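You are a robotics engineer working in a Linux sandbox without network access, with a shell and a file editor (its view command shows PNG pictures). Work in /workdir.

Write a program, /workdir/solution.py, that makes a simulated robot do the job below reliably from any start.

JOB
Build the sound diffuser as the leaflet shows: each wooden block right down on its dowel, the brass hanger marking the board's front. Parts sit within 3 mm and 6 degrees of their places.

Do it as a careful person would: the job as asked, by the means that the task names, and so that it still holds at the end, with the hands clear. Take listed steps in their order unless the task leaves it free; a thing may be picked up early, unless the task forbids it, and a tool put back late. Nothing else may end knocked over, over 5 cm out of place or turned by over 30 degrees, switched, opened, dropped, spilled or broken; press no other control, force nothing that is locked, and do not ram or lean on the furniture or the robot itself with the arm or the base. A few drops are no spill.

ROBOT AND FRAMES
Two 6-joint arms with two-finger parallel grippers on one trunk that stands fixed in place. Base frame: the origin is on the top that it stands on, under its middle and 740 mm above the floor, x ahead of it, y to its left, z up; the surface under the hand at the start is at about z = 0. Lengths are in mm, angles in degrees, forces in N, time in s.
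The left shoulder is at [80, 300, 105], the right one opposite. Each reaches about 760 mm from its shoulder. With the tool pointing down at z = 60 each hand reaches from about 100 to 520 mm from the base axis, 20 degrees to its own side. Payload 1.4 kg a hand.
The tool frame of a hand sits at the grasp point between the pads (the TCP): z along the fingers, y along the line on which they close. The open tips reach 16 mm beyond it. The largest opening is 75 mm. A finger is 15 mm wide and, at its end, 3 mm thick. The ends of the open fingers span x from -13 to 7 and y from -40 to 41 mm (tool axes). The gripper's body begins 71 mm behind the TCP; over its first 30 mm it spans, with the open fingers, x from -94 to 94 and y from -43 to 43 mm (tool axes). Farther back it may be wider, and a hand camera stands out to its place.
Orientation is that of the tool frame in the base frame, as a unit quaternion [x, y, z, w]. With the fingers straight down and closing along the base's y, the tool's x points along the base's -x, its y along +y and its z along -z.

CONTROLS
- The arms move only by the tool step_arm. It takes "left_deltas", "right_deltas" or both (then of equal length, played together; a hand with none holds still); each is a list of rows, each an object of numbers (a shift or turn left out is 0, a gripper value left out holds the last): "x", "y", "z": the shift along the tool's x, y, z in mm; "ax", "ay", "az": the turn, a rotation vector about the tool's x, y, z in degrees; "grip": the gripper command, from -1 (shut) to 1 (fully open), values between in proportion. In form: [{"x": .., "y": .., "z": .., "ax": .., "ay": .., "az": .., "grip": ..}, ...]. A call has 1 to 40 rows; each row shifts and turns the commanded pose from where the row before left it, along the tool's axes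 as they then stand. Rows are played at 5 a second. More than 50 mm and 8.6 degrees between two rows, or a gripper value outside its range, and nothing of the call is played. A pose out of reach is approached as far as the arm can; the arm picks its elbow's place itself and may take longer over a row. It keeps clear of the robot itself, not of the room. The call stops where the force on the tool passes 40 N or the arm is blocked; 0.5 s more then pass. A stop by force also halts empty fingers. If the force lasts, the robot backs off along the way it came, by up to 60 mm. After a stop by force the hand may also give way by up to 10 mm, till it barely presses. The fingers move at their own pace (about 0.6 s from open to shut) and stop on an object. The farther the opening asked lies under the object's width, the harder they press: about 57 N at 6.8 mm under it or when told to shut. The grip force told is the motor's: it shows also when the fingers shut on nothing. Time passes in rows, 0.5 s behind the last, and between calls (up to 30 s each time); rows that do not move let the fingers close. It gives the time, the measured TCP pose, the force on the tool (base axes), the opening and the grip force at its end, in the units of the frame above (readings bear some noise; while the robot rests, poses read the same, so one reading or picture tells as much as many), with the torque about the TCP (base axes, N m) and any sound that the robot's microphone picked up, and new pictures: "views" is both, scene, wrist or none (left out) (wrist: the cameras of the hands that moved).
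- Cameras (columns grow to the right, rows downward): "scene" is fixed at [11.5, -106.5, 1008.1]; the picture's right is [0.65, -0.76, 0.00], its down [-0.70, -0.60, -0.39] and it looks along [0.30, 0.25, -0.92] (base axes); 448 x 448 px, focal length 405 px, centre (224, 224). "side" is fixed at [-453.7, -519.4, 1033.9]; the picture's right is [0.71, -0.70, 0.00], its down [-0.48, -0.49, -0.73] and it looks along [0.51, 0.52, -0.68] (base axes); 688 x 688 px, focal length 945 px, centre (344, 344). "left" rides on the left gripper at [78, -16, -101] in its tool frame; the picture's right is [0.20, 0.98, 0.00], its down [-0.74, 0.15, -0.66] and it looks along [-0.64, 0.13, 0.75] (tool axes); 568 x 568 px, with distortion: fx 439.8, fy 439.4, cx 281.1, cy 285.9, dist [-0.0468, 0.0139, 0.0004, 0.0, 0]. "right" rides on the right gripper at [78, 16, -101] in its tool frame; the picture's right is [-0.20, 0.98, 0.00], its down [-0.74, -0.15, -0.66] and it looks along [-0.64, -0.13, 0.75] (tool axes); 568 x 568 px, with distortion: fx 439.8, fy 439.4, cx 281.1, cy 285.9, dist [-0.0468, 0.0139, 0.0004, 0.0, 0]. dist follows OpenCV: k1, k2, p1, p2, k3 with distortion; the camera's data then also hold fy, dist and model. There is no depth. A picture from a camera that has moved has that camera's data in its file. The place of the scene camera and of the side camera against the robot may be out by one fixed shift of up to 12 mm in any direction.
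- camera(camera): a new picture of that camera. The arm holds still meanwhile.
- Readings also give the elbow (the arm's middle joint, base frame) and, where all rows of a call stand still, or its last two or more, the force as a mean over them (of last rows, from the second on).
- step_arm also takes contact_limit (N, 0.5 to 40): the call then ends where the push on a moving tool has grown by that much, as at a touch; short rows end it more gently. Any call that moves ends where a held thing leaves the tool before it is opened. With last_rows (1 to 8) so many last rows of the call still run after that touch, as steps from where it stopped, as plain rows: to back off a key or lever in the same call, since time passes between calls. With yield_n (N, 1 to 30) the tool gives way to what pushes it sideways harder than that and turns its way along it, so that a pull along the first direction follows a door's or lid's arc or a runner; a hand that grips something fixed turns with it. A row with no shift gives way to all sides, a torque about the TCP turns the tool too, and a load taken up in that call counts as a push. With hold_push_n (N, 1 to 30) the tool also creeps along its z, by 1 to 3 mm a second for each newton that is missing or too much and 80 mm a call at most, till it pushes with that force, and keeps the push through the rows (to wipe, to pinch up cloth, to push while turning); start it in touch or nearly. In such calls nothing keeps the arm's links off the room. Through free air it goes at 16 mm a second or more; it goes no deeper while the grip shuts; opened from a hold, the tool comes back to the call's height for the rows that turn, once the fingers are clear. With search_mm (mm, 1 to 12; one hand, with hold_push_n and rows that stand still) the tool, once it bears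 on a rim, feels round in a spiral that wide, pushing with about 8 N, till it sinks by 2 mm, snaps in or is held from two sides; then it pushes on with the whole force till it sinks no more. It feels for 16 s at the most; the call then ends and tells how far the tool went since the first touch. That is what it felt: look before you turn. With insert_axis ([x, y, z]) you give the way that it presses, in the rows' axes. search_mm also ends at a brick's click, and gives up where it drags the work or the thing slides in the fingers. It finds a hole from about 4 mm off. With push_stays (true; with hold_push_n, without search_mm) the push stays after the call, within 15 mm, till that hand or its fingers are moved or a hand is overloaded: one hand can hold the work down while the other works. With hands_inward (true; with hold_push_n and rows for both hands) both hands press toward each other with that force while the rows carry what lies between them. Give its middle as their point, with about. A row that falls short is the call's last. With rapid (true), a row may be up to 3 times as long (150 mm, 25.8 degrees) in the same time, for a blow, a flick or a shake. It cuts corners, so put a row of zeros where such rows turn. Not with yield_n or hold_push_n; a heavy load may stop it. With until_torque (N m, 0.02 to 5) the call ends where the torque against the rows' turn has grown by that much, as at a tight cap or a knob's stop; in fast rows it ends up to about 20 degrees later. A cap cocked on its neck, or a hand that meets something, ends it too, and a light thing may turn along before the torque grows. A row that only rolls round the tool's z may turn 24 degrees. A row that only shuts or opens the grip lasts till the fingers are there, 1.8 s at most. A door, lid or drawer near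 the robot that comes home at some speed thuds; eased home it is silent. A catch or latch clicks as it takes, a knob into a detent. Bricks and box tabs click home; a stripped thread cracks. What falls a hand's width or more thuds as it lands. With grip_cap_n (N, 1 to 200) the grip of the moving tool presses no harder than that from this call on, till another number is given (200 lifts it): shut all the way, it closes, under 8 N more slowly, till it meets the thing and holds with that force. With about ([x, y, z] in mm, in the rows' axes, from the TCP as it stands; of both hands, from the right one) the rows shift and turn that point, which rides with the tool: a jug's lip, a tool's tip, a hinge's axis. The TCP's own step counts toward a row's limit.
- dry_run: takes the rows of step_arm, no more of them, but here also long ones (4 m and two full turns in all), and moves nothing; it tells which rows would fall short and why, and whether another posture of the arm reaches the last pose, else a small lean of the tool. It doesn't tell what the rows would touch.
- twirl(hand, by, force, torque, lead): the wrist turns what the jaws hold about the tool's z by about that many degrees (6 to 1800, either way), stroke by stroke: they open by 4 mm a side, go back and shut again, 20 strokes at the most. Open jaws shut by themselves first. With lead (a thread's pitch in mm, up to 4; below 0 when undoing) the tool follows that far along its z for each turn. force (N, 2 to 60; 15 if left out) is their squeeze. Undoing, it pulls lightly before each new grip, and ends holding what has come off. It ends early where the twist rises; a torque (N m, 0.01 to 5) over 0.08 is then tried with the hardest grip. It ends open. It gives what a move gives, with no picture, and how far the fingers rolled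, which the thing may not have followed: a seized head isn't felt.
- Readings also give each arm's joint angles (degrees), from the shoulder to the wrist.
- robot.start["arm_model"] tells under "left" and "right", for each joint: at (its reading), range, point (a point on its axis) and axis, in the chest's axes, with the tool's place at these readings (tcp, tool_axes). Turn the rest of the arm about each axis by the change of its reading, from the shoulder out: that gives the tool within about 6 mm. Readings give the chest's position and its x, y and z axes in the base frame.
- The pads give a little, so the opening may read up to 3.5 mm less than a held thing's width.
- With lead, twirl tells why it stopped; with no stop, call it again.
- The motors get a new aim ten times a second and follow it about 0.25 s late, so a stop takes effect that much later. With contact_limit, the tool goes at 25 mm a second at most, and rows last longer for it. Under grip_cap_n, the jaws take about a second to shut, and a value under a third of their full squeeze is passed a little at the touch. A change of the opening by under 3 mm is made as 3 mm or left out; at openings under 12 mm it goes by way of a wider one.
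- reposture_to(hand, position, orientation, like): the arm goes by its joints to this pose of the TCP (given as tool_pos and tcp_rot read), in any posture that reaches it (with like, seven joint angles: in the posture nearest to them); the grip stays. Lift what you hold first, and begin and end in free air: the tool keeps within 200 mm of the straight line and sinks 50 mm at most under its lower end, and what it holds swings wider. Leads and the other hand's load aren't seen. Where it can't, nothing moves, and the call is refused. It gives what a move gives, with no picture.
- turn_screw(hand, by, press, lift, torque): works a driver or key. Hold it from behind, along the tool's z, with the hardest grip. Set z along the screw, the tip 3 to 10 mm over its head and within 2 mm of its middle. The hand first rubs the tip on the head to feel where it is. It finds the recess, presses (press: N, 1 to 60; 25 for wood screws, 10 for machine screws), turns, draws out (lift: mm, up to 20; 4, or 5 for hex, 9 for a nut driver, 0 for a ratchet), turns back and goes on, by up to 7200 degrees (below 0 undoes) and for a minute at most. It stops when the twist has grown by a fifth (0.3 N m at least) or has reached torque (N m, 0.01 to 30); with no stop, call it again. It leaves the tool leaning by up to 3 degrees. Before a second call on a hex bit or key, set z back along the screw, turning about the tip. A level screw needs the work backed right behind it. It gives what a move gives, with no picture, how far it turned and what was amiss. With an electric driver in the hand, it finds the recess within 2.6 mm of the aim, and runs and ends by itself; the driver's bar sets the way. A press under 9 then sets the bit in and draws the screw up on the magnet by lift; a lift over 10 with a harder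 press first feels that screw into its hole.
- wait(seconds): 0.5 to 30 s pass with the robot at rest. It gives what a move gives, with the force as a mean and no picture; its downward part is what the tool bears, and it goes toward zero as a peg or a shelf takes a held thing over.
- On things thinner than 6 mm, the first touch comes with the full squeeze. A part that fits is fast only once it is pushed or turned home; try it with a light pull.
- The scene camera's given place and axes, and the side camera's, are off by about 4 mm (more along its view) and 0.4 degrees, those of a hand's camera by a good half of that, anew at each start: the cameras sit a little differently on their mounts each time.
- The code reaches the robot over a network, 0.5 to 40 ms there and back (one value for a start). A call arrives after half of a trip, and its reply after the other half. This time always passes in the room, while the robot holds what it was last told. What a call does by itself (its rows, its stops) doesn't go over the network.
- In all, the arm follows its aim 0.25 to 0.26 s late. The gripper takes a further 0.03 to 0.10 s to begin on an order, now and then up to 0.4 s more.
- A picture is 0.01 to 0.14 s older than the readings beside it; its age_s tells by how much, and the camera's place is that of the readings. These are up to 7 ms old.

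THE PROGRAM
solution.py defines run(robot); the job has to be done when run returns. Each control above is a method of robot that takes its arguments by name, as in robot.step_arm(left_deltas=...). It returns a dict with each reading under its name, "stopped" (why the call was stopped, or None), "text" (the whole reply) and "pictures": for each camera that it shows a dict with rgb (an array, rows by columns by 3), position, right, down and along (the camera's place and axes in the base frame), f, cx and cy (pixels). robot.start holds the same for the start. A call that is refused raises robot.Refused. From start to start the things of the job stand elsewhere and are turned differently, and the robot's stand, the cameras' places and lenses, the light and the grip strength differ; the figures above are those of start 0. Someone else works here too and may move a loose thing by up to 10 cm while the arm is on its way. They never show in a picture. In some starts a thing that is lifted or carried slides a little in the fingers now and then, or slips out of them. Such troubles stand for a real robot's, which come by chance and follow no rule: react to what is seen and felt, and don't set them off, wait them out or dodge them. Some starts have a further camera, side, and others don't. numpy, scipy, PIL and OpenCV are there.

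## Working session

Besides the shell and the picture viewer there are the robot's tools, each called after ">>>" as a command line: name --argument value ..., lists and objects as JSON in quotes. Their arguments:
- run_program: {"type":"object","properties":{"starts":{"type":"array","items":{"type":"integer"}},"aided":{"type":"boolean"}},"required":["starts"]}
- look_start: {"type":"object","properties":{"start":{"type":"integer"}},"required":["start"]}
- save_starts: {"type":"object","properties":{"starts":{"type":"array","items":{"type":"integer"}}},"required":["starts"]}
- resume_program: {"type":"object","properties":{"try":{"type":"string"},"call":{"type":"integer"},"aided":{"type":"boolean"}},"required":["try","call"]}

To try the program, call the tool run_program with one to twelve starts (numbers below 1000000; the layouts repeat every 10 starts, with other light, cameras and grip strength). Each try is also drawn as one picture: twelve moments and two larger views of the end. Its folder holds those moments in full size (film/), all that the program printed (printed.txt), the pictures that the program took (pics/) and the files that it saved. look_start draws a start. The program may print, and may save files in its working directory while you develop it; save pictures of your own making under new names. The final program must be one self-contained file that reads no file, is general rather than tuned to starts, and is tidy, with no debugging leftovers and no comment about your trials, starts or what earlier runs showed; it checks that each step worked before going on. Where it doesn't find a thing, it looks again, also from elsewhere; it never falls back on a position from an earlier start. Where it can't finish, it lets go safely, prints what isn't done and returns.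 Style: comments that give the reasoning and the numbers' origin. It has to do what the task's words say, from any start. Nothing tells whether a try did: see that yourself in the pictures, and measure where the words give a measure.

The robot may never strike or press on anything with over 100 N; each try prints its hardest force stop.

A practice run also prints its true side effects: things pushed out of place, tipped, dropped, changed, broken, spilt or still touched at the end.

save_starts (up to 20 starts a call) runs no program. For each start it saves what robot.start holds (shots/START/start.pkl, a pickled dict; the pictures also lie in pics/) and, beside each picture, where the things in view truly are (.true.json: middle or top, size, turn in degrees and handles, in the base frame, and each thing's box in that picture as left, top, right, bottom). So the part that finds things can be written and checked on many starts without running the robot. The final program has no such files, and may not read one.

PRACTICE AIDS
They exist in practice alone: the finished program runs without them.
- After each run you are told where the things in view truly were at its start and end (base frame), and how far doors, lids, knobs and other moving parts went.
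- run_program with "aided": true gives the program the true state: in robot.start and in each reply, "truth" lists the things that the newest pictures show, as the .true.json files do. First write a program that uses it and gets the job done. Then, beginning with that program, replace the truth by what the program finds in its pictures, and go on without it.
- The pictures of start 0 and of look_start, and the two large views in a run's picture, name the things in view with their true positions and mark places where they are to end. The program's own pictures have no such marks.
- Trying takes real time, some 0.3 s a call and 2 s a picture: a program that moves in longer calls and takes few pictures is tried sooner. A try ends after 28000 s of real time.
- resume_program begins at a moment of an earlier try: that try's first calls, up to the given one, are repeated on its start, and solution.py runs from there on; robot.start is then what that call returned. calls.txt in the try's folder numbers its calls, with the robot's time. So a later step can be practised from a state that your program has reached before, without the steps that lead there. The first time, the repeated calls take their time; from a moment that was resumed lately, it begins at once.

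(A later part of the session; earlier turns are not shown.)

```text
                                                                                                                                                                                                                                                                                                                                                                                                                                                                                                                                                                                                                                                                                                                                                                                                                                                                                                                                                                                                                                                                                                                                                                                                                                                                                                                                                                                                                                                                                                                                                                                                                                                                                                                                                                                                                                                                                                                                                                                                                                                                                                                                                                                                                                                                                                                                                                                                                           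                                                                                                                                                                     end

start 9: the program ran to its end; ended at 475 s after 374 calls; force stops 0; side effects: none; picture: runs/008_start9/film.png
truly, at the start (base frame, mm): diffuser board middle [366.0, 84.0, 16.0], turned -87.0 degrees; white diffuser block middle [248.0, 236.0, 13.0], turned -96.0 degrees; white diffuser block middle [210.0, -14.0, 13.0], turned -72.0 degrees; white diffuser block middle [118.0, 167.0, 13.0], turned -52.0 degrees; red diffuser block middle [128.0, -52.0, 24.0], turned -75.0 degrees; white diffuser block middle [214.0, 164.0, 13.0], turned -99.0 degrees; red diffuser block middle [181.0, 89.0, 24.0], turned -60.0 degrees; blue diffuser block middle [328.0, 288.0, 34.0], turned -84.0 degrees; red diffuser block middle [305.0, -150.0, 24.0], turned -86.0 degrees; blue diffuser block middle [391.0, 225.0, 34.0], turned -100.0 degrees; black diffuser block middle [390.0, -48.0, 45.0], turned -96.0 degrees; blue diffuser block middle [420.0, 332.0, 34.0], turned -117.0 degrees; black diffuser block middle [493.0, -116.0, 45.0], turned -105.0 degrees; blue diffuser block middle [449.0, 272.0, 34.0], turned -79.0 degrees; black diffuser block middle [371.0, -103.0, 45.0], turned -82.0 degrees; orange knob middle [415.0, 410.0, 9.0], turned -180.0 degrees
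truly, at the end (base frame, mm): diffuser board middle [366.0, 84.0, 16.0], turned -87.0 degrees; white diffuser block middle [392.0, 140.0, 31.0], turned -87.0 degrees; white diffuser block middle [322.0, 100.0, 31.0], turned 93.0 degrees; white diffuser block middle [360.0, 66.0, 31.0], turned 2.0 degrees; red diffuser block middle [431.0, 105.0, 42.0], turned 3.0 degrees; white diffuser block middle [434.0, 34.0, 31.0], turned -177.0 degrees; red diffuser block middle [325.0, 28.0, 42.0], turned -87.0 degrees; blue diffuser block middle [395.0, 104.0, 52.0], turned -87.0 degrees; red diffuser block middle [357.0, 138.0, 42.0], turned 3.0 degrees; blue diffuser block middle [362.0, 30.0, 52.0], turned -177.0 degrees; black diffuser block middle [398.0, 32.0, 63.0], turned 3.0 degrees; blue diffuser block middle [324.0, 64.0, 52.0], turned 93.0 degrees; black diffuser block middle [429.0, 142.0, 63.0], turned 93.0 degrees; blue diffuser block middle [432.0, 69.0, 52.0], turned -87.0 degrees; black diffuser block middle [358.0, 102.0, 63.0], turned -87.0 degrees; white piano key middle [307.0, 371.0, 8.0], turned -91.0 degrees
                                                                                                                                                                                                                                                                                                                                                                                                                                                                                                                                                                                                                                                                                                                                                                                                                                                                                                                                                                                                                                                                                                                                                                                                                                                                                                    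                                                                                                                                                                                                                                                                                                                                                                                                                                                                                                                                                                                                                                                                                                                                                                                                                                                                                                                                                                                                                                                                                                                                                                                                                                                                                            end

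start 10: the program ran to its end; ended at 119 s after 73 calls; force stops 0; side effects: none; picture: runs/008_start10/film.png
truly, at the start (base frame, mm): diffuser board middle [327.0, 102.0, 16.0], turned -92.0 degrees; white diffuser block middle [221.0, 234.0, 13.0], turned -77.0 degrees; white diffuser block middle [321.0, -105.0, 13.0], turned -80.0 degrees; white diffuser block middle [146.0, 224.0, 13.0], turned -73.0 degrees; red diffuser block middle [159.0, -12.0, 24.0], turned -94.0 degrees; white diffuser block middle [315.0, 224.0, 13.0], turned -93.0 degrees; red diffuser block middle [312.0, -30.0, 24.0], turned -108.0 degrees; blue diffuser block middle [299.0, 285.0, 34.0], turned -76.0 degrees; red diffuser block middle [181.0, -68.0, 24.0], turned -93.0 degrees; blue diffuser block middle [385.0, 221.0, 34.0], turned -90.0 degrees; black diffuser block middle [376.0, -47.0, 45.0], turned -111.0 degrees; blue diffuser block middle [412.0, 322.0, 34.0], turned -63.0 degrees; black diffuser block middle [387.0, -121.0, 45.0], turned -110.0 degrees; blue diffuser block middle [448.0, 246.0, 34.0], turned -81.0 degrees; black diffuser block middle [455.0, -70.0, 45.0], turned -78.0 degrees; orange knob middle [415.0, 410.0, 9.0], turned -180.0 degrees
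truly, at the end (base frame, mm): diffuser board middle [327.0, 102.0, 16.0], turned -92.0 degrees; white diffuser block middle [319.0, 84.0, 31.0], turned -92.0 degrees; white diffuser block middle [358.0, 156.0, 31.0], turned -2.0 degrees; white diffuser block middle [146.0, 224.0, 13.0], turned -73.0 degrees; red diffuser block middle [159.0, -12.0, 24.0], turned -94.0 degrees; white diffuser block middle [284.0, 122.0, 31.0], turned 178.0 degrees; red diffuser block middle [312.0, -30.0, 24.0], turned -108.0 degrees; blue diffuser block middle [299.0, 285.0, 34.0], turned -76.0 degrees; red diffuser block middle [181.0, -68.0, 24.0], turned -93.0 degrees; blue diffuser block middle [385.0, 221.0, 34.0], turned -90.0 degrees; black diffuser block middle [376.0, -47.0, 45.0], turned -111.0 degrees; blue diffuser block middle [412.0, 322.0, 34.0], turned -63.0 degrees; black diffuser block middle [387.0, -121.0, 45.0], turned -110.0 degrees; blue diffuser block middle [448.0, 246.0, 34.0], turned -81.0 degrees; black diffuser block middle [455.0, -70.0, 45.0], turned -78.0 degrees; white piano key middle [304.0, 422.0, 8.0], turned -89.0 degrees
                                                                                                                                                                                                                                                                                                                                                                                                                                                                                                                                                                                                                                                                                                                                                                                                                                                                                                                                                                                                                                                                                                                                                                                                                                                                                 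                                                                                                                                                                                                                                                                                                                                                                                                                                                                                                                                                                                                                                                                                                                                                                                                                                                                                                                                                                                                                                                                                                                                                                                                                                                                                                               end

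start 11: the program ran to its end; ended at 116 s after 68 calls; force stops 0; side effects: none; picture: runs/008_start11/film.png
truly, at the start (base frame, mm): diffuser board middle [368.0, 74.0, 16.0], turned -96.0 degrees; white diffuser block middle [222.0, 121.0, 13.0], turned -65.0 degrees; white diffuser block middle [138.0, 47.0, 13.0], turned -126.0 degrees; white diffuser block middle [184.0, 249.0, 13.0], turned -100.0 degrees; red diffuser block middle [167.0, -32.0, 24.0], turned -110.0 degrees; white diffuser block middle [275.0, 210.0, 13.0], turned -65.0 degrees; red diffuser block middle [332.0, -57.0, 24.0], turned -94.0 degrees; blue diffuser block middle [320.0, 290.0, 34.0], turned -78.0 degrees; red diffuser block middle [262.0, -119.0, 24.0], turned -64.0 degrees; blue diffuser block middle [378.0, 226.0, 34.0], turned -106.0 degrees; black diffuser block middle [400.0, -63.0, 45.0], turned -95.0 degrees; blue diffuser block middle [447.0, 287.0, 34.0], turned -112.0 degrees; black diffuser block middle [385.0, -124.0, 45.0], turned -79.0 degrees; blue diffuser block middle [455.0, 221.0, 34.0], turned -92.0 degrees; black diffuser block middle [456.0, -105.0, 45.0], turned -91.0 degrees; orange knob middle [415.0, 410.0, 9.0], turned -180.0 degrees
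truly, at the end (base frame, mm): diffuser board middle [368.0, 74.0, 16.0], turned -96.0 degrees; white diffuser block middle [359.0, 57.0, 31.0], turned 174.0 degrees; white diffuser block middle [403.0, 125.0, 31.0], turned 174.0 degrees; white diffuser block middle [184.0, 249.0, 13.0], turned -100.0 degrees; red diffuser block middle [167.0, -32.0, 24.0], turned -110.0 degrees; white diffuser block middle [327.0, 97.0, 31.0], turned -6.0 degrees; red diffuser block middle [332.0, -57.0, 24.0], turned -94.0 degrees; blue diffuser block middle [320.0, 290.0, 34.0], turned -78.0 degrees; red diffuser block middle [262.0, -119.0, 24.0], turned -64.0 degrees; blue diffuser block middle [378.0, 226.0, 34.0], turned -106.0 degrees; black diffuser block middle [400.0, -63.0, 45.0], turned -95.0 degrees; blue diffuser block middle [447.0, 287.0, 34.0], turned -112.0 degrees; black diffuser block middle [385.0, -124.0, 45.0], turned -79.0 degrees; blue diffuser block middle [455.0, 221.0, 34.0], turned -92.0 degrees; black diffuser block middle [456.0, -105.0, 45.0], turned -91.0 degrees; white piano key middle [307.0, 371.0, 8.0], turned -91.0 degrees
                                                                                                                                                                                                                                                                                                                                                                                                                                                                                                                                                                                                                                                                                                                                                                                                                                                                                                                                                                                                                                                                                                                                                                                                                                                                                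                                                                                                                                                                                                                                                                                                                                                                                                                                                                                                                                                                                                                                                                                                                                                                                                                                                                                                                                                                                                                                                                                                                                                                                                                                                                                                                end

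start 12: the program ran to its end; ended at 492 s after 374 calls; force stops 0; side effects: none; picture: runs/008_start12/film.png
truly, at the start (base frame, mm): diffuser board middle [376.0, 98.0, 16.0], turned -95.0 degrees; white diffuser block middle [260.0, 233.0, 13.0], turned -91.0 degrees; white diffuser block middle [160.0, 62.0, 13.0], turned -158.0 degrees; white diffuser block middle [178.0, 196.0, 13.0], turned -52.0 degrees; red diffuser block middle [153.0, -9.0, 24.0], turned -90.0 degrees; white diffuser block middle [315.0, 221.0, 13.0], turned -87.0 degrees; red diffuser block middle [320.0, -36.0, 24.0], turned -104.0 degrees; blue diffuser block middle [331.0, 274.0, 34.0], turned -99.0 degrees; red diffuser block middle [297.0, -120.0, 24.0], turned -67.0 degrees; blue diffuser block middle [396.0, 236.0, 34.0], turned -97.0 degrees; black diffuser block middle [375.0, -66.0, 45.0], turned -87.0 degrees; blue diffuser block middle [441.0, 320.0, 34.0], turned -124.0 degrees; black diffuser block middle [385.0, -163.0, 45.0], turned -113.0 degrees; blue diffuser block middle [460.0, 238.0, 34.0], turned -87.0 degrees; black diffuser block middle [437.0, -102.0, 45.0], turned -104.0 degrees; orange knob middle [415.0, 410.0, 9.0], turned -180.0 degrees
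truly, at the end (base frame, mm): diffuser board middle [377.0, 98.0, 16.0], turned -95.0 degrees; white diffuser block middle [437.0, 38.0, 31.0], turned -95.0 degrees; white diffuser block middle [410.0, 150.0, 31.0], turned 175.0 degrees; white diffuser block middle [368.0, 80.0, 31.0], turned -5.0 degrees; red diffuser block middle [329.0, 47.0, 42.0], turned 85.0 degrees; white diffuser block middle [335.0, 119.0, 31.0], turned -5.0 degrees; red diffuser block middle [443.0, 111.0, 42.0], turned -94.0 degrees; blue diffuser block middle [365.0, 44.0, 52.0], turned 175.0 degrees; red diffuser block middle [374.0, 153.0, 42.0], turned -5.0 degrees; blue diffuser block middle [407.0, 114.0, 52.0], turned -95.0 degrees; black diffuser block middle [401.0, 41.0, 63.0], turned -5.0 degrees; blue diffuser block middle [332.0, 83.0, 52.0], turned 85.0 degrees; black diffuser block middle [371.0, 116.0, 63.0], turned 175.0 degrees; blue diffuser block middle [440.0, 74.0, 52.0], turned -95.0 degrees; black diffuser block middle [446.0, 146.0, 63.0], turned -95.0 degrees; white piano key middle [304.0, 422.0, 8.0], turned -89.0 degrees
                                                                                                                                                                                                                                                                                                                                                                                                                                                                                                                                                                                                                                                                                                                                                                                                                                                                                                                                                                                                                                                                                                                                                                                                                                                                                                 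                                                                                                                                                                                                                                                                                                                                                                                                                                                                                                                                                                                                                                                                                                                                                                                                                                                                                                                                                                                                                                                                                                                                                                                                                                                                                               end

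start 13: the program ran to its end; ended at 381 s after 305 calls; force stops 0; side effects: none; picture: runs/008_start13/film.png
truly, at the start (base frame, mm): diffuser board middle [311.0, 87.0, 16.0], turned -93.0 degrees; white diffuser block middle [207.0, 224.0, 13.0], turned -88.0 degrees; white diffuser block middle [160.0, -4.0, 13.0], turned -110.0 degrees; white diffuser block middle [114.0, 155.0, 13.0], turned -128.0 degrees; red diffuser block middle [161.0, -72.0, 24.0], turned -74.0 degrees; white diffuser block middle [265.0, 232.0, 13.0], turned -79.0 degrees; red diffuser block middle [303.0, -53.0, 24.0], turned -97.0 degrees; blue diffuser block middle [328.0, 313.0, 34.0], turned -98.0 degrees; red diffuser block middle [311.0, -162.0, 24.0], turned -99.0 degrees; blue diffuser block middle [388.0, 211.0, 34.0], turned -99.0 degrees; black diffuser block middle [380.0, -37.0, 45.0], turned -97.0 degrees; blue diffuser block middle [428.0, 306.0, 34.0], turned -67.0 degrees; black diffuser block middle [384.0, -151.0, 45.0], turned -86.0 degrees; blue diffuser block middle [443.0, 211.0, 34.0], turned -86.0 degrees; black diffuser block middle [458.0, 20.0, 45.0], turned -100.0 degrees; orange knob middle [415.0, 410.0, 9.0], turned -180.0 degrees
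truly, at the end (base frame, mm): diffuser board middle [311.0, 87.0, 16.0], turned -93.0 degrees; white diffuser block middle [268.0, 107.0, 31.0], turned -3.0 degrees; white diffuser block middle [343.0, 139.0, 31.0], turned -93.0 degrees; white diffuser block middle [303.0, 69.0, 31.0], turned -4.0 degrees; red diffuser block middle [264.0, 35.0, 42.0], turned -94.0 degrees; white diffuser block middle [373.0, 29.0, 31.0], turned 177.0 degrees; red diffuser block middle [377.0, 101.0, 42.0], turned -93.0 degrees; blue diffuser block middle [341.0, 103.0, 52.0], turned 177.0 degrees; red diffuser block middle [307.0, 142.0, 42.0], turned -93.0 degrees; blue diffuser block middle [375.0, 65.0, 52.0], turned -3.0 degrees; black diffuser block middle [337.0, 31.0, 63.0], turned -94.0 degrees; blue diffuser block middle [266.0, 71.0, 52.0], turned 176.0 degrees; black diffuser block middle [305.0, 105.0, 63.0], turned -3.0 degrees; blue diffuser block middle [300.0, 33.0, 52.0], turned -94.0 degrees; black diffuser block middle [379.0, 137.0, 63.0], turned -93.0 degrees; white piano key middle [307.0, 371.0, 8.0], turned -91.0 degrees
                                                                                                                                                                                                                                                                                                                                                                                                                                                                                                                                                                                                                                                                                                                                                                                                                                                                                                                                                                                                                                                                                                                                                                                                                                                                                               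                                                                                                                                                                                                                                                                                                                                                                                                                                                                                                                                                                                                                                                                                                                                                                                                                                                                                                                                                                                                                                                                                                                                                                                                                                                                                                 end

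start 14: the program ran to its end; ended at 410 s after 312 calls; force stops 0; side effects: none; picture: runs/008_start14/film.png
truly, at the start (base frame, mm): diffuser board middle [349.0, 94.0, 16.0], turned -89.0 degrees; white diffuser block middle [227.0, 212.0, 13.0], turned -83.0 degrees; white diffuser block middle [215.0, -39.0, 13.0], turned -90.0 degrees; white diffuser block middle [237.0, 306.0, 13.0], turned -77.0 degrees; red diffuser block middle [150.0, -73.0, 24.0], turned -95.0 degrees; white diffuser block middle [283.0, 222.0, 13.0], turned -81.0 degrees; red diffuser block middle [311.0, -51.0, 24.0], turned -85.0 degrees; blue diffuser block middle [314.0, 297.0, 34.0], turned -86.0 degrees; red diffuser block middle [272.0, -125.0, 24.0], turned -99.0 degrees; blue diffuser block middle [404.0, 227.0, 34.0], turned -90.0 degrees; black diffuser block middle [383.0, -54.0, 45.0], turned -70.0 degrees; blue diffuser block middle [418.0, 289.0, 34.0], turned -69.0 degrees; black diffuser block middle [395.0, -138.0, 45.0], turned -64.0 degrees; blue diffuser block middle [459.0, 231.0, 34.0], turned -89.0 degrees; black diffuser block middle [453.0, -31.0, 45.0], turned -125.0 degrees; orange knob middle [415.0, 410.0, 9.0], turned -180.0 degrees
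truly, at the end (base frame, mm): diffuser board middle [349.0, 94.0, 16.0], turned -89.0 degrees; white diffuser block middle [342.0, 76.0, 31.0], turned -89.0 degrees; white diffuser block middle [305.0, 112.0, 31.0], turned 1.0 degrees; white diffuser block middle [414.0, 41.0, 31.0], turned -179.0 degrees; red diffuser block middle [341.0, 149.0, 42.0], turned 91.0 degrees; white diffuser block middle [377.0, 149.0, 31.0], turned -89.0 degrees; red diffuser block middle [414.0, 113.0, 42.0], turned -89.0 degrees; blue diffuser block middle [378.0, 113.0, 52.0], turned -89.0 degrees; red diffuser block middle [306.0, 39.0, 42.0], turned -89.0 degrees; blue diffuser block middle [342.0, 40.0, 52.0], turned -89.0 degrees; black diffuser block middle [379.0, 40.0, 63.0], turned 1.0 degrees; blue diffuser block middle [306.0, 75.0, 52.0], turned -89.0 degrees; black diffuser block middle [342.0, 112.0, 63.0], turned -89.0 degrees; blue diffuser block middle [414.0, 77.0, 52.0], turned -89.0 degrees; black diffuser block middle [413.0, 149.0, 63.0], turned -89.0 degrees; white piano key middle [304.0, 422.0, 8.0], turned -89.0 degrees
                                                                                                                                                                                                                                                                                                                                                                                                                                                                                                                                                                                                                                                                                                                                                                                                                                                                                                                                                                                                                                                                                                                                                                                                                                                                                               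                                                                                                                                                                                                                                                                                                                                                                                                                                                                                                                                                                                                                                                                                                                                                                                                                                                                                                                                                                                                                                                                                                                                                                                                                                                                                                 end

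start 15: the program ran to its end; ended at 155 s after 118 calls; force stops 0; side effects: none; picture: runs/008_start15/film.png
truly, at the start (base frame, mm): diffuser board middle [363.0, 38.0, 16.0], turned -90.0 degrees; white diffuser block middle [203.0, 132.0, 13.0], turned -123.0 degrees; white diffuser block middle [241.0, -108.0, 13.0], turned -94.0 degrees; white diffuser block middle [197.0, 225.0, 13.0], turned -64.0 degrees; red diffuser block middle [134.0, -48.0, 24.0], turned -57.0 degrees; white diffuser block middle [303.0, 178.0, 13.0], turned -91.0 degrees; red diffuser block middle [221.0, 8.0, 24.0], turned 31.0 degrees; blue diffuser block middle [300.0, 234.0, 34.0], turned -82.0 degrees; red diffuser block middle [320.0, -103.0, 24.0], turned -66.0 degrees; blue diffuser block middle [373.0, 170.0, 34.0], turned -88.0 degrees; black diffuser block middle [384.0, -98.0, 45.0], turned -78.0 degrees; blue diffuser block middle [408.0, 264.0, 34.0], turned -121.0 degrees; black diffuser block middle [381.0, -208.0, 45.0], turned -71.0 degrees; blue diffuser block middle [462.0, 204.0, 34.0], turned -87.0 degrees; black diffuser block middle [452.0, -138.0, 45.0], turned -84.0 degrees; orange knob middle [415.0, 360.0, 9.0], turned -180.0 degrees
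truly, at the end (base frame, mm): diffuser board middle [363.0, 38.0, 16.0], turned -90.0 degrees; white diffuser block middle [203.0, 132.0, 13.0], turned -123.0 degrees; white diffuser block middle [356.0, 20.0, 31.0], turned 0.0 degrees; white diffuser block middle [319.0, 56.0, 31.0], turned -91.0 degrees; red diffuser block middle [134.0, -48.0, 24.0], turned -57.0 degrees; white diffuser block middle [392.0, 93.0, 31.0], turned -90.0 degrees; red diffuser block middle [221.0, 8.0, 24.0], turned 31.0 degrees; blue diffuser block middle [300.0, 234.0, 34.0], turned -82.0 degrees; red diffuser block middle [320.0, -103.0, 24.0], turned -66.0 degrees; blue diffuser block middle [373.0, 170.0, 34.0], turned -88.0 degrees; black diffuser block middle [384.0, -98.0, 45.0], turned -78.0 degrees; blue diffuser block middle [408.0, 264.0, 34.0], turned -121.0 degrees; black diffuser block middle [381.0, -208.0, 45.0], turned -71.0 degrees; blue diffuser block middle [462.0, 204.0, 34.0], turned -87.0 degrees; black diffuser block middle [452.0, -138.0, 45.0], turned -84.0 degrees; white piano key middle [304.0, 372.0, 8.0], turned -89.0 degrees
                                                                                                                                                                                                                                                                                                                                                                                                                                                                                                                                                                                                                                                                                                                                                                                                                                                                                                                                                                                                                                                                                                                                                                                                                                                                                       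                                                                                                                                                                                                                                                                                                                                                                                                                                                                                                                                                                                                                                                                                                                                                                                                                                                                                                                                                                                                                                                                                                                                                                                                                                                                                                         end
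```

```bash
cd /workdir/runs; for d in 008*; do echo == $d; grep -B2 -E "TROUBLE|Traceback" $d/printed.txt | cut -c1-150; done
```

```text
== 008_start0
  #275 t368.7 l n2 [160.6 -13.1  92.8] F [-0.8  2.   0.1] w 50.2 0.0 {'contact_limit': 18.0}  
  #276 t369.6 l n1 [160.7 -13.2  92.5] F [ 0.4 -0.2  0.6] w 34.2 56.9   
TROUBLE no free way
== 008_start10
  #60 look board 0.78 jump [-0.2 -0.5 -0.4 -0.1  0.1 -0.1] cpu 0.3
    seated [-0.2  0.5  0.5]
TROUBLE no white block can be taken to its place
--
  #62 t94.9 l n12 [284.1 394.3 152.9] F [ 1.5 -0.4  0.5] w 50.4 0.1   
  #63 t95.8 r n1 [ 280.5 -400.2  153.5] F [-0.2  0.4  0.4] w 49.9 0.0   
TROUBLE no white block can be taken to its place
  #65 t103.4 l n1 [284.2 394.4 153. ] F [ 0.  -0.1 -0.9] w 50.4 0.0   
  #66 t104.1 r n1 [ 280.6 -400.3  153.6] F [-0.4  0.3  0.2] w 49.9 0.1   
TROUBLE no white block can be taken to its place
  #68 t110.9 l n1 [284.2 394.5 153.1] F [-0.1 -1.4  0. ] w 50.4 0.1   
  #69 t111.6 r n1 [ 280.7 -400.3  153.7] F [ 0.7 -0.2 -0.5] w 49.9 0.1   
TROUBLE no white block can be taken to its place
== 008_start11
  #55 look board 0.75 jump [-0.  -0.1 -0.4  0.1  0.  -0.1] cpu 0.4
    seated [-0.1  0.2 -0.1]
TROUBLE no white block can be taken to its place
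--
  #57 t90.3 l n23 [291.  391.3 155.6] F [2.3 0.9 1.3] w 50.4 0.1   
  #58 t91.2 r n1 [ 279.1 -399.1  155. ] F [ 0.   0.  -0.2] w 50.0 0.1   
TROUBLE no white block can be taken to its place
  #60 t98.4 l n1 [290.9 391.2 155.5] F [ 0.8 -0.3  0.9] w 50.4 0.0   
  #61 t99.1 r n1 [ 279.1 -399.1  155. ] F [-0.6 -0.2 -0.7] w 50.0 0.0   
TROUBLE no white block can be taken to its place
  #63 t107.0 l n1 [290.8 391.3 155.4] F [0.7 0.5 0.3] w 50.4 0.1   
  #64 t107.7 r n1 [ 279.1 -399.1  155. ] F [ 0.  -0.3 -0.8] w 50.0 0.0   
TROUBLE no white block can be taken to its place
== 008_start12
  #39 t63.1 l n20 [253.1 231.5  66.9] F [0.1 0.9 1.6] w 50.2 0.1   
  #40 look white 0.25 jump [0. 0. 0. 0. 0. 0.] cpu 1.2
TROUBLE it is not where it was
--
  #287 t365.9 r n16 [376.2  51.1 137.7] F [3.1 4.  2.3] w 49.9 0.1   
  #288 look board 0.37 jump [0. 0. 0. 0. 0. 0.] cpu 2.3
TROUBLE it is not where it was
== 008_start13
== 008_start14
== 008_start15
  #67 t85.9 l n20 [303.5 181.9  70.8] F [0.8 0.5 2.1] w 50.4 0.1   
  #68 look white 0.06 jump [0. 0. 0. 0. 0. 0.] cpu 1.2
TROUBLE it is not where it was
--
  #107 t134.5 l n27 [ 52.2 417.4  80.9] F [ 0.5  0.1 -0.2] w 50.4 0.1   {'left hand out of reach, approached as far as the arm can': "row 26 (row 26: 
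  #108 look white 0.13 jump [0. 0. 0. 0. 0. 0.] cpu 0.7
TROUBLE it is not where it was
--
  #110 t138.8 l n11 [276.2 384.9 154.8] F [-3.1 -0.3 -0.4] w 50.4 0.1   
  #111 t139.5 r n1 [ 279.4 -399.9  155.2] F [ 0.6  0.4 -0.1] w 50.0 0.1   
TROUBLE no white block can be taken to its place
  #113 t147.0 l n1 [276.4 384.8 155. ] F [-2.   0.4  0.2] w 50.4 0.0   
  #114 t147.7 r n1 [ 279.4 -399.9  155.2] F [0.3 0.6 0.6] w 50.0 0.0   
TROUBLE no white block can be taken to its place
== 008_start5
  #10 t26.2 l n9 [166.2 131.9  57.3] F [ 0.6 -0.6  1.8] w 49.9 0.1   
  #11 look white 0.18 jump [0. 0. 0. 0. 0. 0.] cpu 1.1
TROUBLE it is not where it was
--
  #16 t44.5 l n27 [169.4 132.2  56.3] F [ 1.8 -0.9  1.8] w 49.9 0.1   
  #17 look white 0.18 jump [0. 0. 0. 0. 0. 0.] cpu 1.1
TROUBLE it is not where it was
--
  #22 t62.7 l n27 [171.7 133.3  55.6] F [-0.8  0.2  1.1] w 49.9 0.0   
  #23 look white 0.17 jump [0. 0. 0. 0. 0. 0.] cpu 1.2
TROUBLE it is not where it was
--
  #28 t80.6 l n27 [169.5 132.9  56.1] F [0.4 0.  1.9] w 49.9 0.1   
  #29 look white 0.20 jump [0. 0. 0. 0. 0. 0.] cpu 1.1
TROUBLE it is not where it was
== 008_start6
  #4 t15.0 r n16 [260.9   5.9 150.3] F [-1.5 -2.2 -2.8] w 75.1 0.0   
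  #5 look board 0.33 jump [0. 0. 0. 0. 0. 0.] cpu 2.4
TROUBLE it is not where it was
--
  #10 t30.9 r n16 [258.7  11.3 150.7] F [0.2 0.9 0.5] w 50.0 0.0   
  #11 look board 0.35 jump [0. 0. 0. 0. 0. 0.] cpu 2.3
TROUBLE it is not where it was
--
  #16 t45.9 r n16 [251.6  10.  154. ] F [ 0.5 -0.5  0. ] w 50.0 0.1   
  #17 look board 0.28 jump [0. 0. 0. 0. 0. 0.] cpu 2.6
TROUBLE it is not where it was
--
  #22 t61.4 r n16 [252.4   9.8 152.7] F [-3.3 -7.8 -4.5] w 50.0 0.1   
  #23 look board 0.28 jump [0. 0. 0. 0. 0. 0.] cpu 2.4
TROUBLE it is not where it was
== 008_start7
== 008_start8
  #154 t183.8 l n3 [253.  -20.6  68.1] F [-1.1  2.  29. ] w 34.2 57.4   
    in 13.100000000000001 [-0.  -0.9 14.1  0.  -0.4 -0. ]
TROUBLE the block does not go in
  #155 t184.9 l n3 [253.7 -22.5  74.3] F [-2.1  3.  15.3] w 34.2 57.1   
Traceback (most recent call last):
--
During handling of the above exception, another exception occurred:

Traceback (most recent call last):
== 008_start9
```

```bash
cd /workdir/tmp; cat mont.py; rm -f a.png; python3 - <<'E'
import cv2,numpy as np
R='/workdir/runs/008_start'
f=[R+'5/look011.jpg',R+'5/look009.jpg',R+'6/look005.jpg',R+'6/look011.jpg',R+'12/look288.jpg',R+'12/look040.jpg']
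im=[cv2.imread(x) for x in f]
cv2.imwrite('a.png',np.vstack([np.hstack(im[:3]),np.hstack(im[3:])]))
E
head -20 ../runs/008_start5/printed.txt | cut -c1-150; head -8 ../runs/008_start6/printed.txt | cut -c1-150
```

```text
import cv2, numpy as np, sys
def mont(ims, cols):
    h=max(i.shape[0] for i in ims); w=max(i.shape[1] for i in ims)
    rows=(len(ims)+cols-1)//cols
    M=np.zeros((rows*h,cols*w,3),np.uint8)
    for k,i in enumerate(ims):
        M[k//cols*h:k//cols*h+i.shape[0],k%cols*w:k%cols*w+i.shape[1]]=i
    return M
  #1 t2.1 l n6 [281.7 397.8 153.4] F [3.1 1.1 2.2] w 75.0 0.0   
  #2 t3.8 r n6 [ 279.8 -399.1  152.5] F [ 2.7 -0.4  2.5] w 75.0 0.0   
    white left 24.6 [-4.1  0.  13.3] [190.  131.7] (3, 1)
  #4 t13.4 l n13 [318.   82.4 150.9] F [-5.6  3.9 -4. ] w 75.0 0.1   
  #5 look board 0.55 jump [21.4  4.6  2.8  1.7  0.5 -1.9] cpu 2.1
  #6 t17.7 l n8 [278.1  29.3 133.7] F [ 3.7 -3.6  2.2] w 75.0 0.1   
  #7 look board 0.49 jump [ 1.3 -2.8  0.   0.3  0.2 -0.1] cpu 1.7
  #8 t23.3 l n16 [339.   83.8 130.6] F [-5.5  4.  -3.3] w 75.0 0.1   
  #9 look board 0.63 jump [0.9 1.5 1.4 0.2 0.1 0. ] cpu 0.4
  #10 t26.2 l n9 [166.2 131.9  57.3] F [ 0.6 -0.6  1.8] w 49.9 0.1   
  #11 look white 0.18 jump [0. 0. 0. 0. 0. 0.] cpu 1.1
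TROUBLE it is not where it was
  #12 t28.1 l n1 [166.1 132.   57.3] F [0.3 0.1 0.3] w 49.9 0.1   
  #13 t34.2 l n27 [269.9 399.7 147.8] F [3.  1.4 1.3] w 49.9 0.1   
  #14 t35.1 r n1 [ 278.7 -399.1  152.9] F [1.5 0.2 0.5] w 49.9 0.0   
    white left 24.6 [-4.1  0.  13.3] [190.1 131.7] (3, 1)
  #16 t44.5 l n27 [169.4 132.2  56.3] F [ 1.8 -0.9  1.8] w 49.9 0.1   
  #17 look white 0.18 jump [0. 0. 0. 0. 0. 0.] cpu 1.1
TROUBLE it is not where it was
  #18 t46.4 l n1 [169.3 132.7  56. ] F [ 0.  -0.6  0. ] w 49.9 0.0   
  #1 t1.9 l n6 [279.2 399.8 155.2] F [2.  1.2 1. ] w 75.1 0.0   
  #2 t3.7 r n6 [ 279.8 -398.7  154.3] F [ 0.4  0.1 -0.2] w 75.1 0.1   
    white right 24.6 [-4.1  0.  13.3] [127.3 -17.3] (2, 2)
  #4 t15.0 r n16 [260.9   5.9 150.3] F [-1.5 -2.2 -2.8] w 75.1 0.0   
  #5 look board 0.33 jump [0. 0. 0. 0. 0. 0.] cpu 2.4
TROUBLE it is not where it was
  #6 t18.3 l n1 [279.2 399.6 155. ] F [ 0.1 -0.1  0.3] w 50.0 0.1   
  #7 t19.2 r n1 [260.3   7.4 148.9] F [0.8 1.7 0.8] w 50.0 0.2   
```

View /workdir/tmp/a.png

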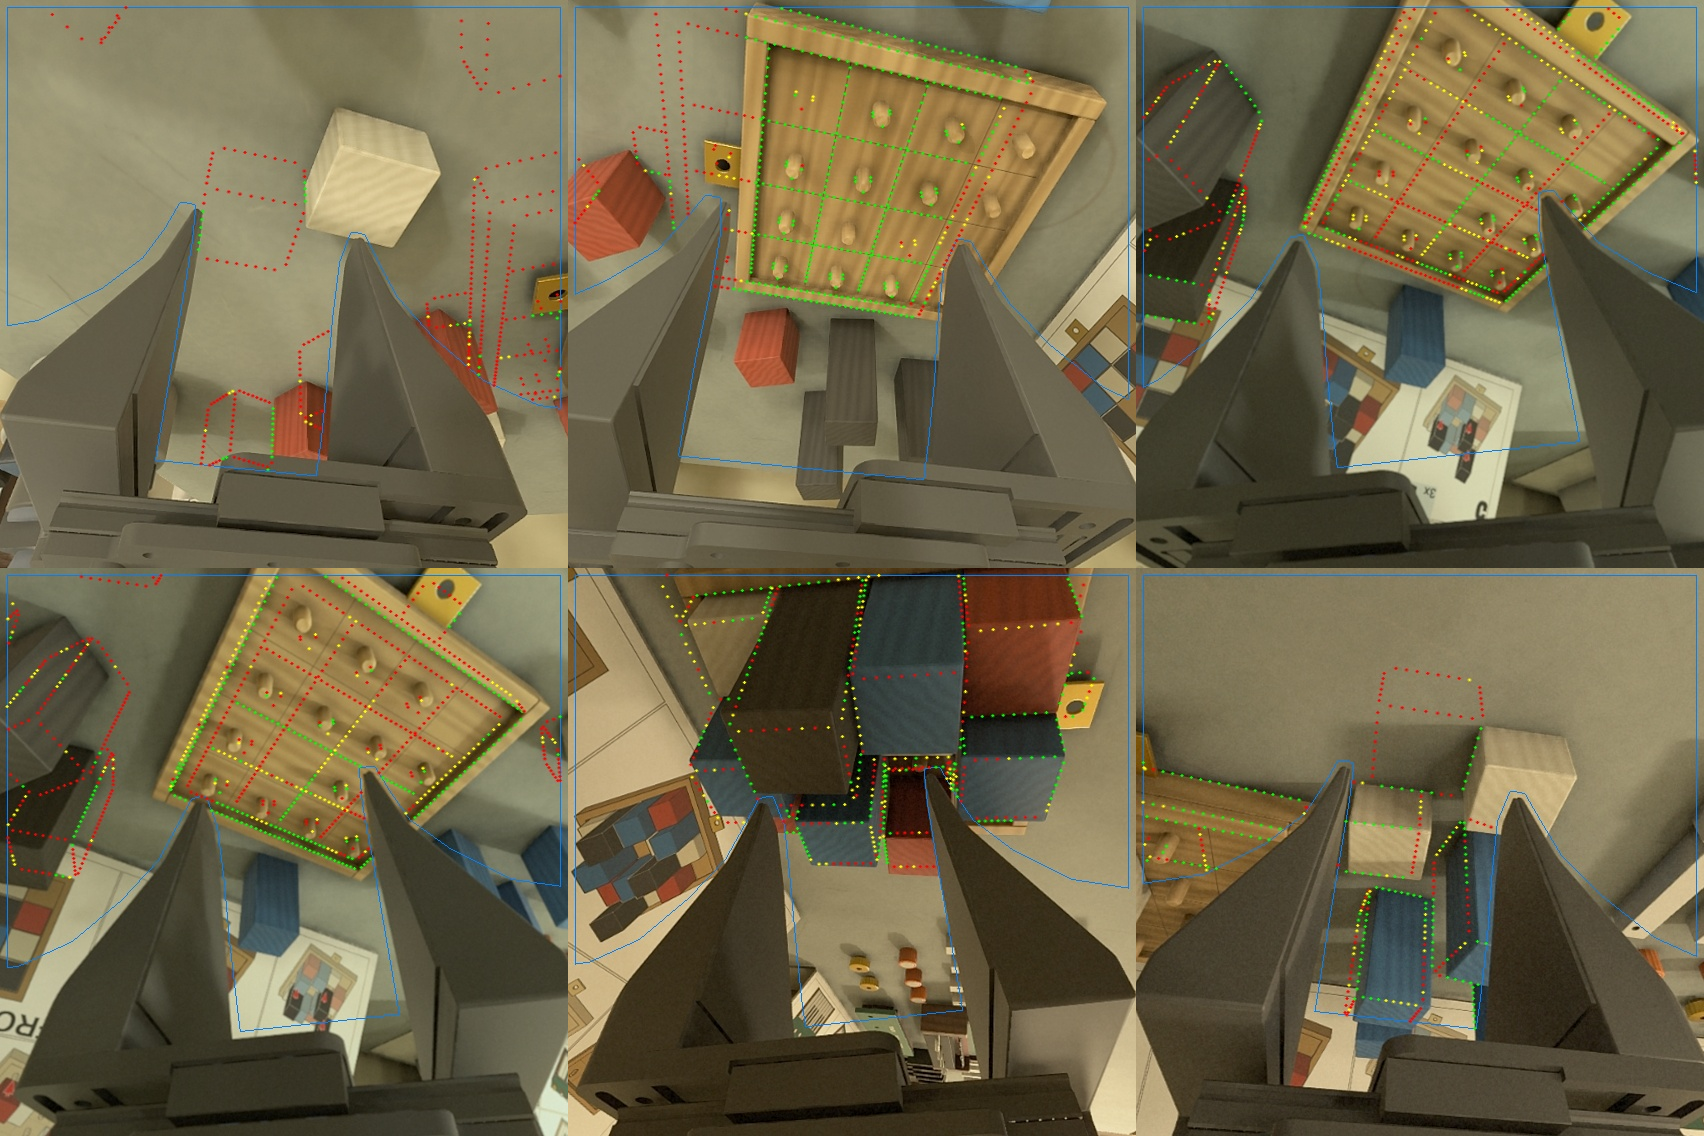

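```bash
cd /workdir/tmp; grep -n "" ../runs/008_start8/printed.txt | sed -n '/red/,$p' | cut -c1-150 | tail -n +1 | awk 'NR>0' | tail -75 | head -48; tail -12 ../runs/008_start8/printed.txt | cut -c1-150; ls ../runs/008_start8/look1[1-9]*
```

```text
159:    over 13.100000000000001 [0. 0. 0.] [ 0.7 -0.3 19.4  0.2 -0.3  0. ]
160:  #125 t161.9 l n3 [254.8 -22.1  75.4] F [ 1.2 -0.9 15. ] w 34.2 57.1   
161:    in 13.100000000000001 [ 0.2 -1.  18.8 -0.5  0.1 -0.2]
162:  #126 t162.7 l n1 [254.4 -22.3  75.4] F [ 0.1 -1.5 15.2] w 34.2 57.1   
163:  #127 t163.4 l n1 [255.3 -21.6  75.2] F [-2.4  2.5 11.9] w 34.2 57.0   
164:  #128 look board 0.77 jump [-0.1 -0.4  0.6 -0.  -0.1 -0. ] cpu 0.3 load 36 0.51 [-0.7  0.3 11.4  0.2 11.3 -0. ]
165:  #129 t164.5 l n1 [254.7 -22.1  75.1] F [-0.5  0.1 15.9] w 34.2 57.1   
166:  #130 t165.3 l n1 [254.4 -22.4  75.1] F [ 0.4 -0.8 15.4] w 34.2 56.9   
167:  #131 t166.0 l n1 [255.4 -21.4  75.1] F [-0.7  0.  16.4] w 34.2 57.3   
168:    over 13.100000000000001 [1. 0. 0.] [ 0.8 -0.7 19.3 -0.5  0.2  0.2]
169:  #132 t167.2 l n3 [255.3 -21.8  74.1] F [-1.3 -0.2 23.5] w 34.2 57.1   
170:    in 13.100000000000001 [ 0.8 -1.1 18.3 -0.5  0.1 -0. ]
171:  #133 t167.9 l n1 [254.3 -21.9  74.2] F [-1.   0.6 23.2] w 34.2 57.0   
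172:  #134 t168.6 l n1 [254.6 -21.8  74. ] F [-4.9  3.9 20.1] w 34.2 57.3   
173:  #135 t169.4 l n1 [254.6 -22.1  74.2] F [-2.2  1.6 22.1] w 34.2 57.0   
174:  #136 look board 0.75 jump [ 0.2 -0.2  0.6 -0.  -0.  -0. ] cpu 0.4 load 36 0.52 [-0.5  0.3 11.2  0.2 11.1  0. ]
175:  #137 t170.6 l n1 [254.7 -22.3  74.1] F [-1.8  0.7 22.4] w 34.2 57.0   
176:  #138 t171.3 l n1 [254.8 -22.2  74.1] F [-0.9 -0.1 22.2] w 34.2 57.5   
177:  #139 t172.1 l n1 [254.8 -22.1  74. ] F [-1.2 -0.4 22.2] w 34.2 57.6   
178:    over 13.100000000000001 [-1.  0.  0.] [ 0.4 -1.5 19.1 -0.3 -0.1  0.1]
179:  #140 t173.2 l n3 [253.2 -20.4  68.9] F [-1.2  0.8 27.5] w 34.2 56.7   
180:    in 13.100000000000001 [-1.2  0.3 14.  -0.3 -0.1  0.1]
181:  #141 t174.1 l n1 [254.  -21.6  70.1] F [-5.8  4.8 22.6] w 34.2 57.5   
182:  #142 t174.8 l n1 [254.9 -21.5  71. ] F [-4.6  4.4 23. ] w 34.2 57.1   
183:  #143 t175.5 l n1 [254.9 -21.6  73.7] F [-2.7  1.4 23.2] w 34.2 57.7   
184:  #144 look board 0.75 jump [ 0.1 -0.2  0.4 -0.1 -0.1  0. ] cpu 0.4 load 36 0.48 [-0.6  0.2 11.6  0.2 10.8  0. ]
185:  #145 t176.8 l n1 [255.1 -21.7  73.7] F [-2.1  2.1 23.1] w 34.2 57.9   
186:  #146 t177.5 l n1 [254.5 -20.2  72.5] F [-1.9 -0.8 23.5] w 34.2 57.5   
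187:  #147 t178.2 l n1 [254.7 -20.5  72.7] F [-1.6 -0.2 23.5] w 34.2 57.4   
188:    over 13.100000000000001 [0. 1. 0.] [ 0.4 -0.2 17.9 -0.2 -0.1 -0. ]
189:  #148 t179.4 l n3 [253.8 -19.6  68.6] F [-1.3 -0.7 27.5] w 34.2 56.9   
190:    in 13.100000000000001 [-0.7  0.6 13.7 -0.4  0.3 -0. ]
191:  #149 t180.1 l n1 [255.  -20.8  69.5] F [-3.3  2.9 25.5] w 34.2 56.8   
192:  #150 t180.9 l n1 [255.  -21.4  70.4] F [-1.9  2.1 24. ] w 34.2 57.1   
193:  #151 t181.6 l n1 [254.4 -21.1  72.5] F [-1.2  2.  24.7] w 34.2 56.7   
194:  #152 look board 0.72 jump [ 0.7 -0.6  0.8 -0.1 -0.1 -0. ] cpu 0.3 load 36 0.50 [-0.7  0.3 11.8  0.2 11.1 -0. ]
195:  #153 t182.7 l n1 [253.6 -21.   72.2] F [-1.1  0.3 24.6] w 34.2 56.9   
196:    over 13.100000000000001 [ 0. -1.  0.] [ 0.5 -1.4 18.2  0.  -0.4 -0. ]
197:  #154 t183.8 l n3 [253.  -20.6  68.1] F [-1.1  2.  29. ] w 34.2 57.4   
198:    in 13.100000000000001 [-0.  -0.9 14.1  0.  -0.4 -0. ]
199:TROUBLE the block does not go in
200:  #155 t184.9 l n3 [253.7 -22.5  74.3] F [-2.1  3.  15.3] w 34.2 57.1   
201:Traceback (most recent call last):
202:  File "solution.py", line 1354, in build
203:    self.carry_out(move)
204:    ~~~~~~~~~~~~~~^^^^^^
205:  File "solution.py", line 1327, in carry_out
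206:    self.seat(arm, move.target.cell, move.target.frame)
    self.recover()
    ~~~~~~~~~~~~^^
  File "solution.py", line 1337, in recover
    self.set_down(arm, frame)
    ~~~~~~~~~~~~~^^^^^^^^^^^^
  File "solution.py", line 1242, in set_down
    self.travel(arm, raised(frame, HOVER) @ inverse(arm.grasp))
    ~~~~~~~~~~~^^^^^^^^^^^^^^^^^^^^^^^^^^^^^^^^^^^^^^^^^^^^^^^^
  File "solution.py", line 1125, in travel
    raise Trouble("no free way")
<run_path>.Trouble: no free way
                                                                                                                                                      
../runs/008_start8/look114.jpg
../runs/008_start8/look123.jpg
../runs/008_start8/look128.jpg
../runs/008_start8/look136.jpg
../runs/008_start8/look144.jpg
../runs/008_start8/look152.jpg
```

```bash
cd /workdir/tmp; sed -n 146,160p ../runs/008_start8/printed.txt | cut -c1-150; rm -f a.png; python3 - <<'E'
import cv2,numpy as np,glob
R='/workdir/runs/008_start8/'
f=[R+'look123.jpg',R+'look152.jpg',sorted(glob.glob(R+'film/*'))[-1]]
print(sorted(glob.glob(R+'film/*')))
im=[cv2.resize(cv2.imread(x),(640,640)) for x in f]
cv2.imwrite('a.png',np.hstack(im))
E
```

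```text
  #116 t154.5 l n1 [252.1 -21.8  88.6] F [ 0.   1.  -1.4] w 34.2 57.2   
    over 26.0 [-0.9 -1.6 -0. ] [-1.7 -0.8 30.7  0.1 -0.2  0. ]
  #117 t155.6 l n3 [254.6 -22.6  78.9] F [ 0.1 -1.4  0.9] w 34.2 56.7   
    in 26.0 [ 1.  -1.8 20.9 -0.4 -0.3  0.2]
  #118 t156.3 l n1 [254.  -21.5  76.7] F [-1.3  2.3  0.2] w 34.2 57.6   
    over 13.100000000000001 [0. 0. 0.] [ 0.3 -0.5 18.8 -0.1 -0.2  0.1]
  #119 t157.5 l n3 [253.3 -22.1  75.9] F [ 1.5 -3.4 11.6] w 34.2 57.4   
    in 13.100000000000001 [-0.2 -1.3 17.9 -0.5 -0.4 -0.1]
  #120 t158.2 l n1 [252.8 -22.1  76.1] F [-1.7  4.2  5. ] w 34.2 56.9   
  #121 t159.0 l n1 [254.1 -21.7  76.1] F [-1.2  2.2  6.2] w 34.2 57.5   
  #122 t159.7 l n1 [253.9 -21.9  76. ] F [-2.8  5.5  4.1] w 34.2 57.1   
  #123 look board 0.77 jump [ 0.4  0.2  0.9 -0.1 -0.1  0.1] cpu 0.3 load 36 0.55 [-0.6  0.3 11.6  0.1 10.6  0. ]
  #124 t160.8 l n1 [255.  -21.8  76. ] F [-1.8  1.6  6.3] w 34.2 57.5   
    over 13.100000000000001 [0. 0. 0.] [ 0.7 -0.3 19.4  0.2 -0.3  0. ]
  #125 t161.9 l n3 [254.8 -22.1  75.4] F [ 1.2 -0.9 15. ] w 34.2 57.1   
['/workdir/runs/008_start8/film/00_0s.png', '/workdir/runs/008_start8/film/01_12s.png', '/workdir/runs/008_start8/film/02_31s.png', '/workdir/runs/008_start8/film/03_41s.png', '/workdir/runs/008_start8/film/04_53s.png', '/workdir/runs/008_start8/film/05_64s.png', '/workdir/runs/008_start8/film/06_83s.png', '/workdir/runs/008_start8/film/07_99s.png', '/workdir/runs/008_start8/film/08_124s.png', '/workdir/runs/008_start8/film/09_142s.png', '/workdir/runs/008_start8/film/10_169s.png', '/workdir/runs/008_start8/film/11_185s.png']
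```

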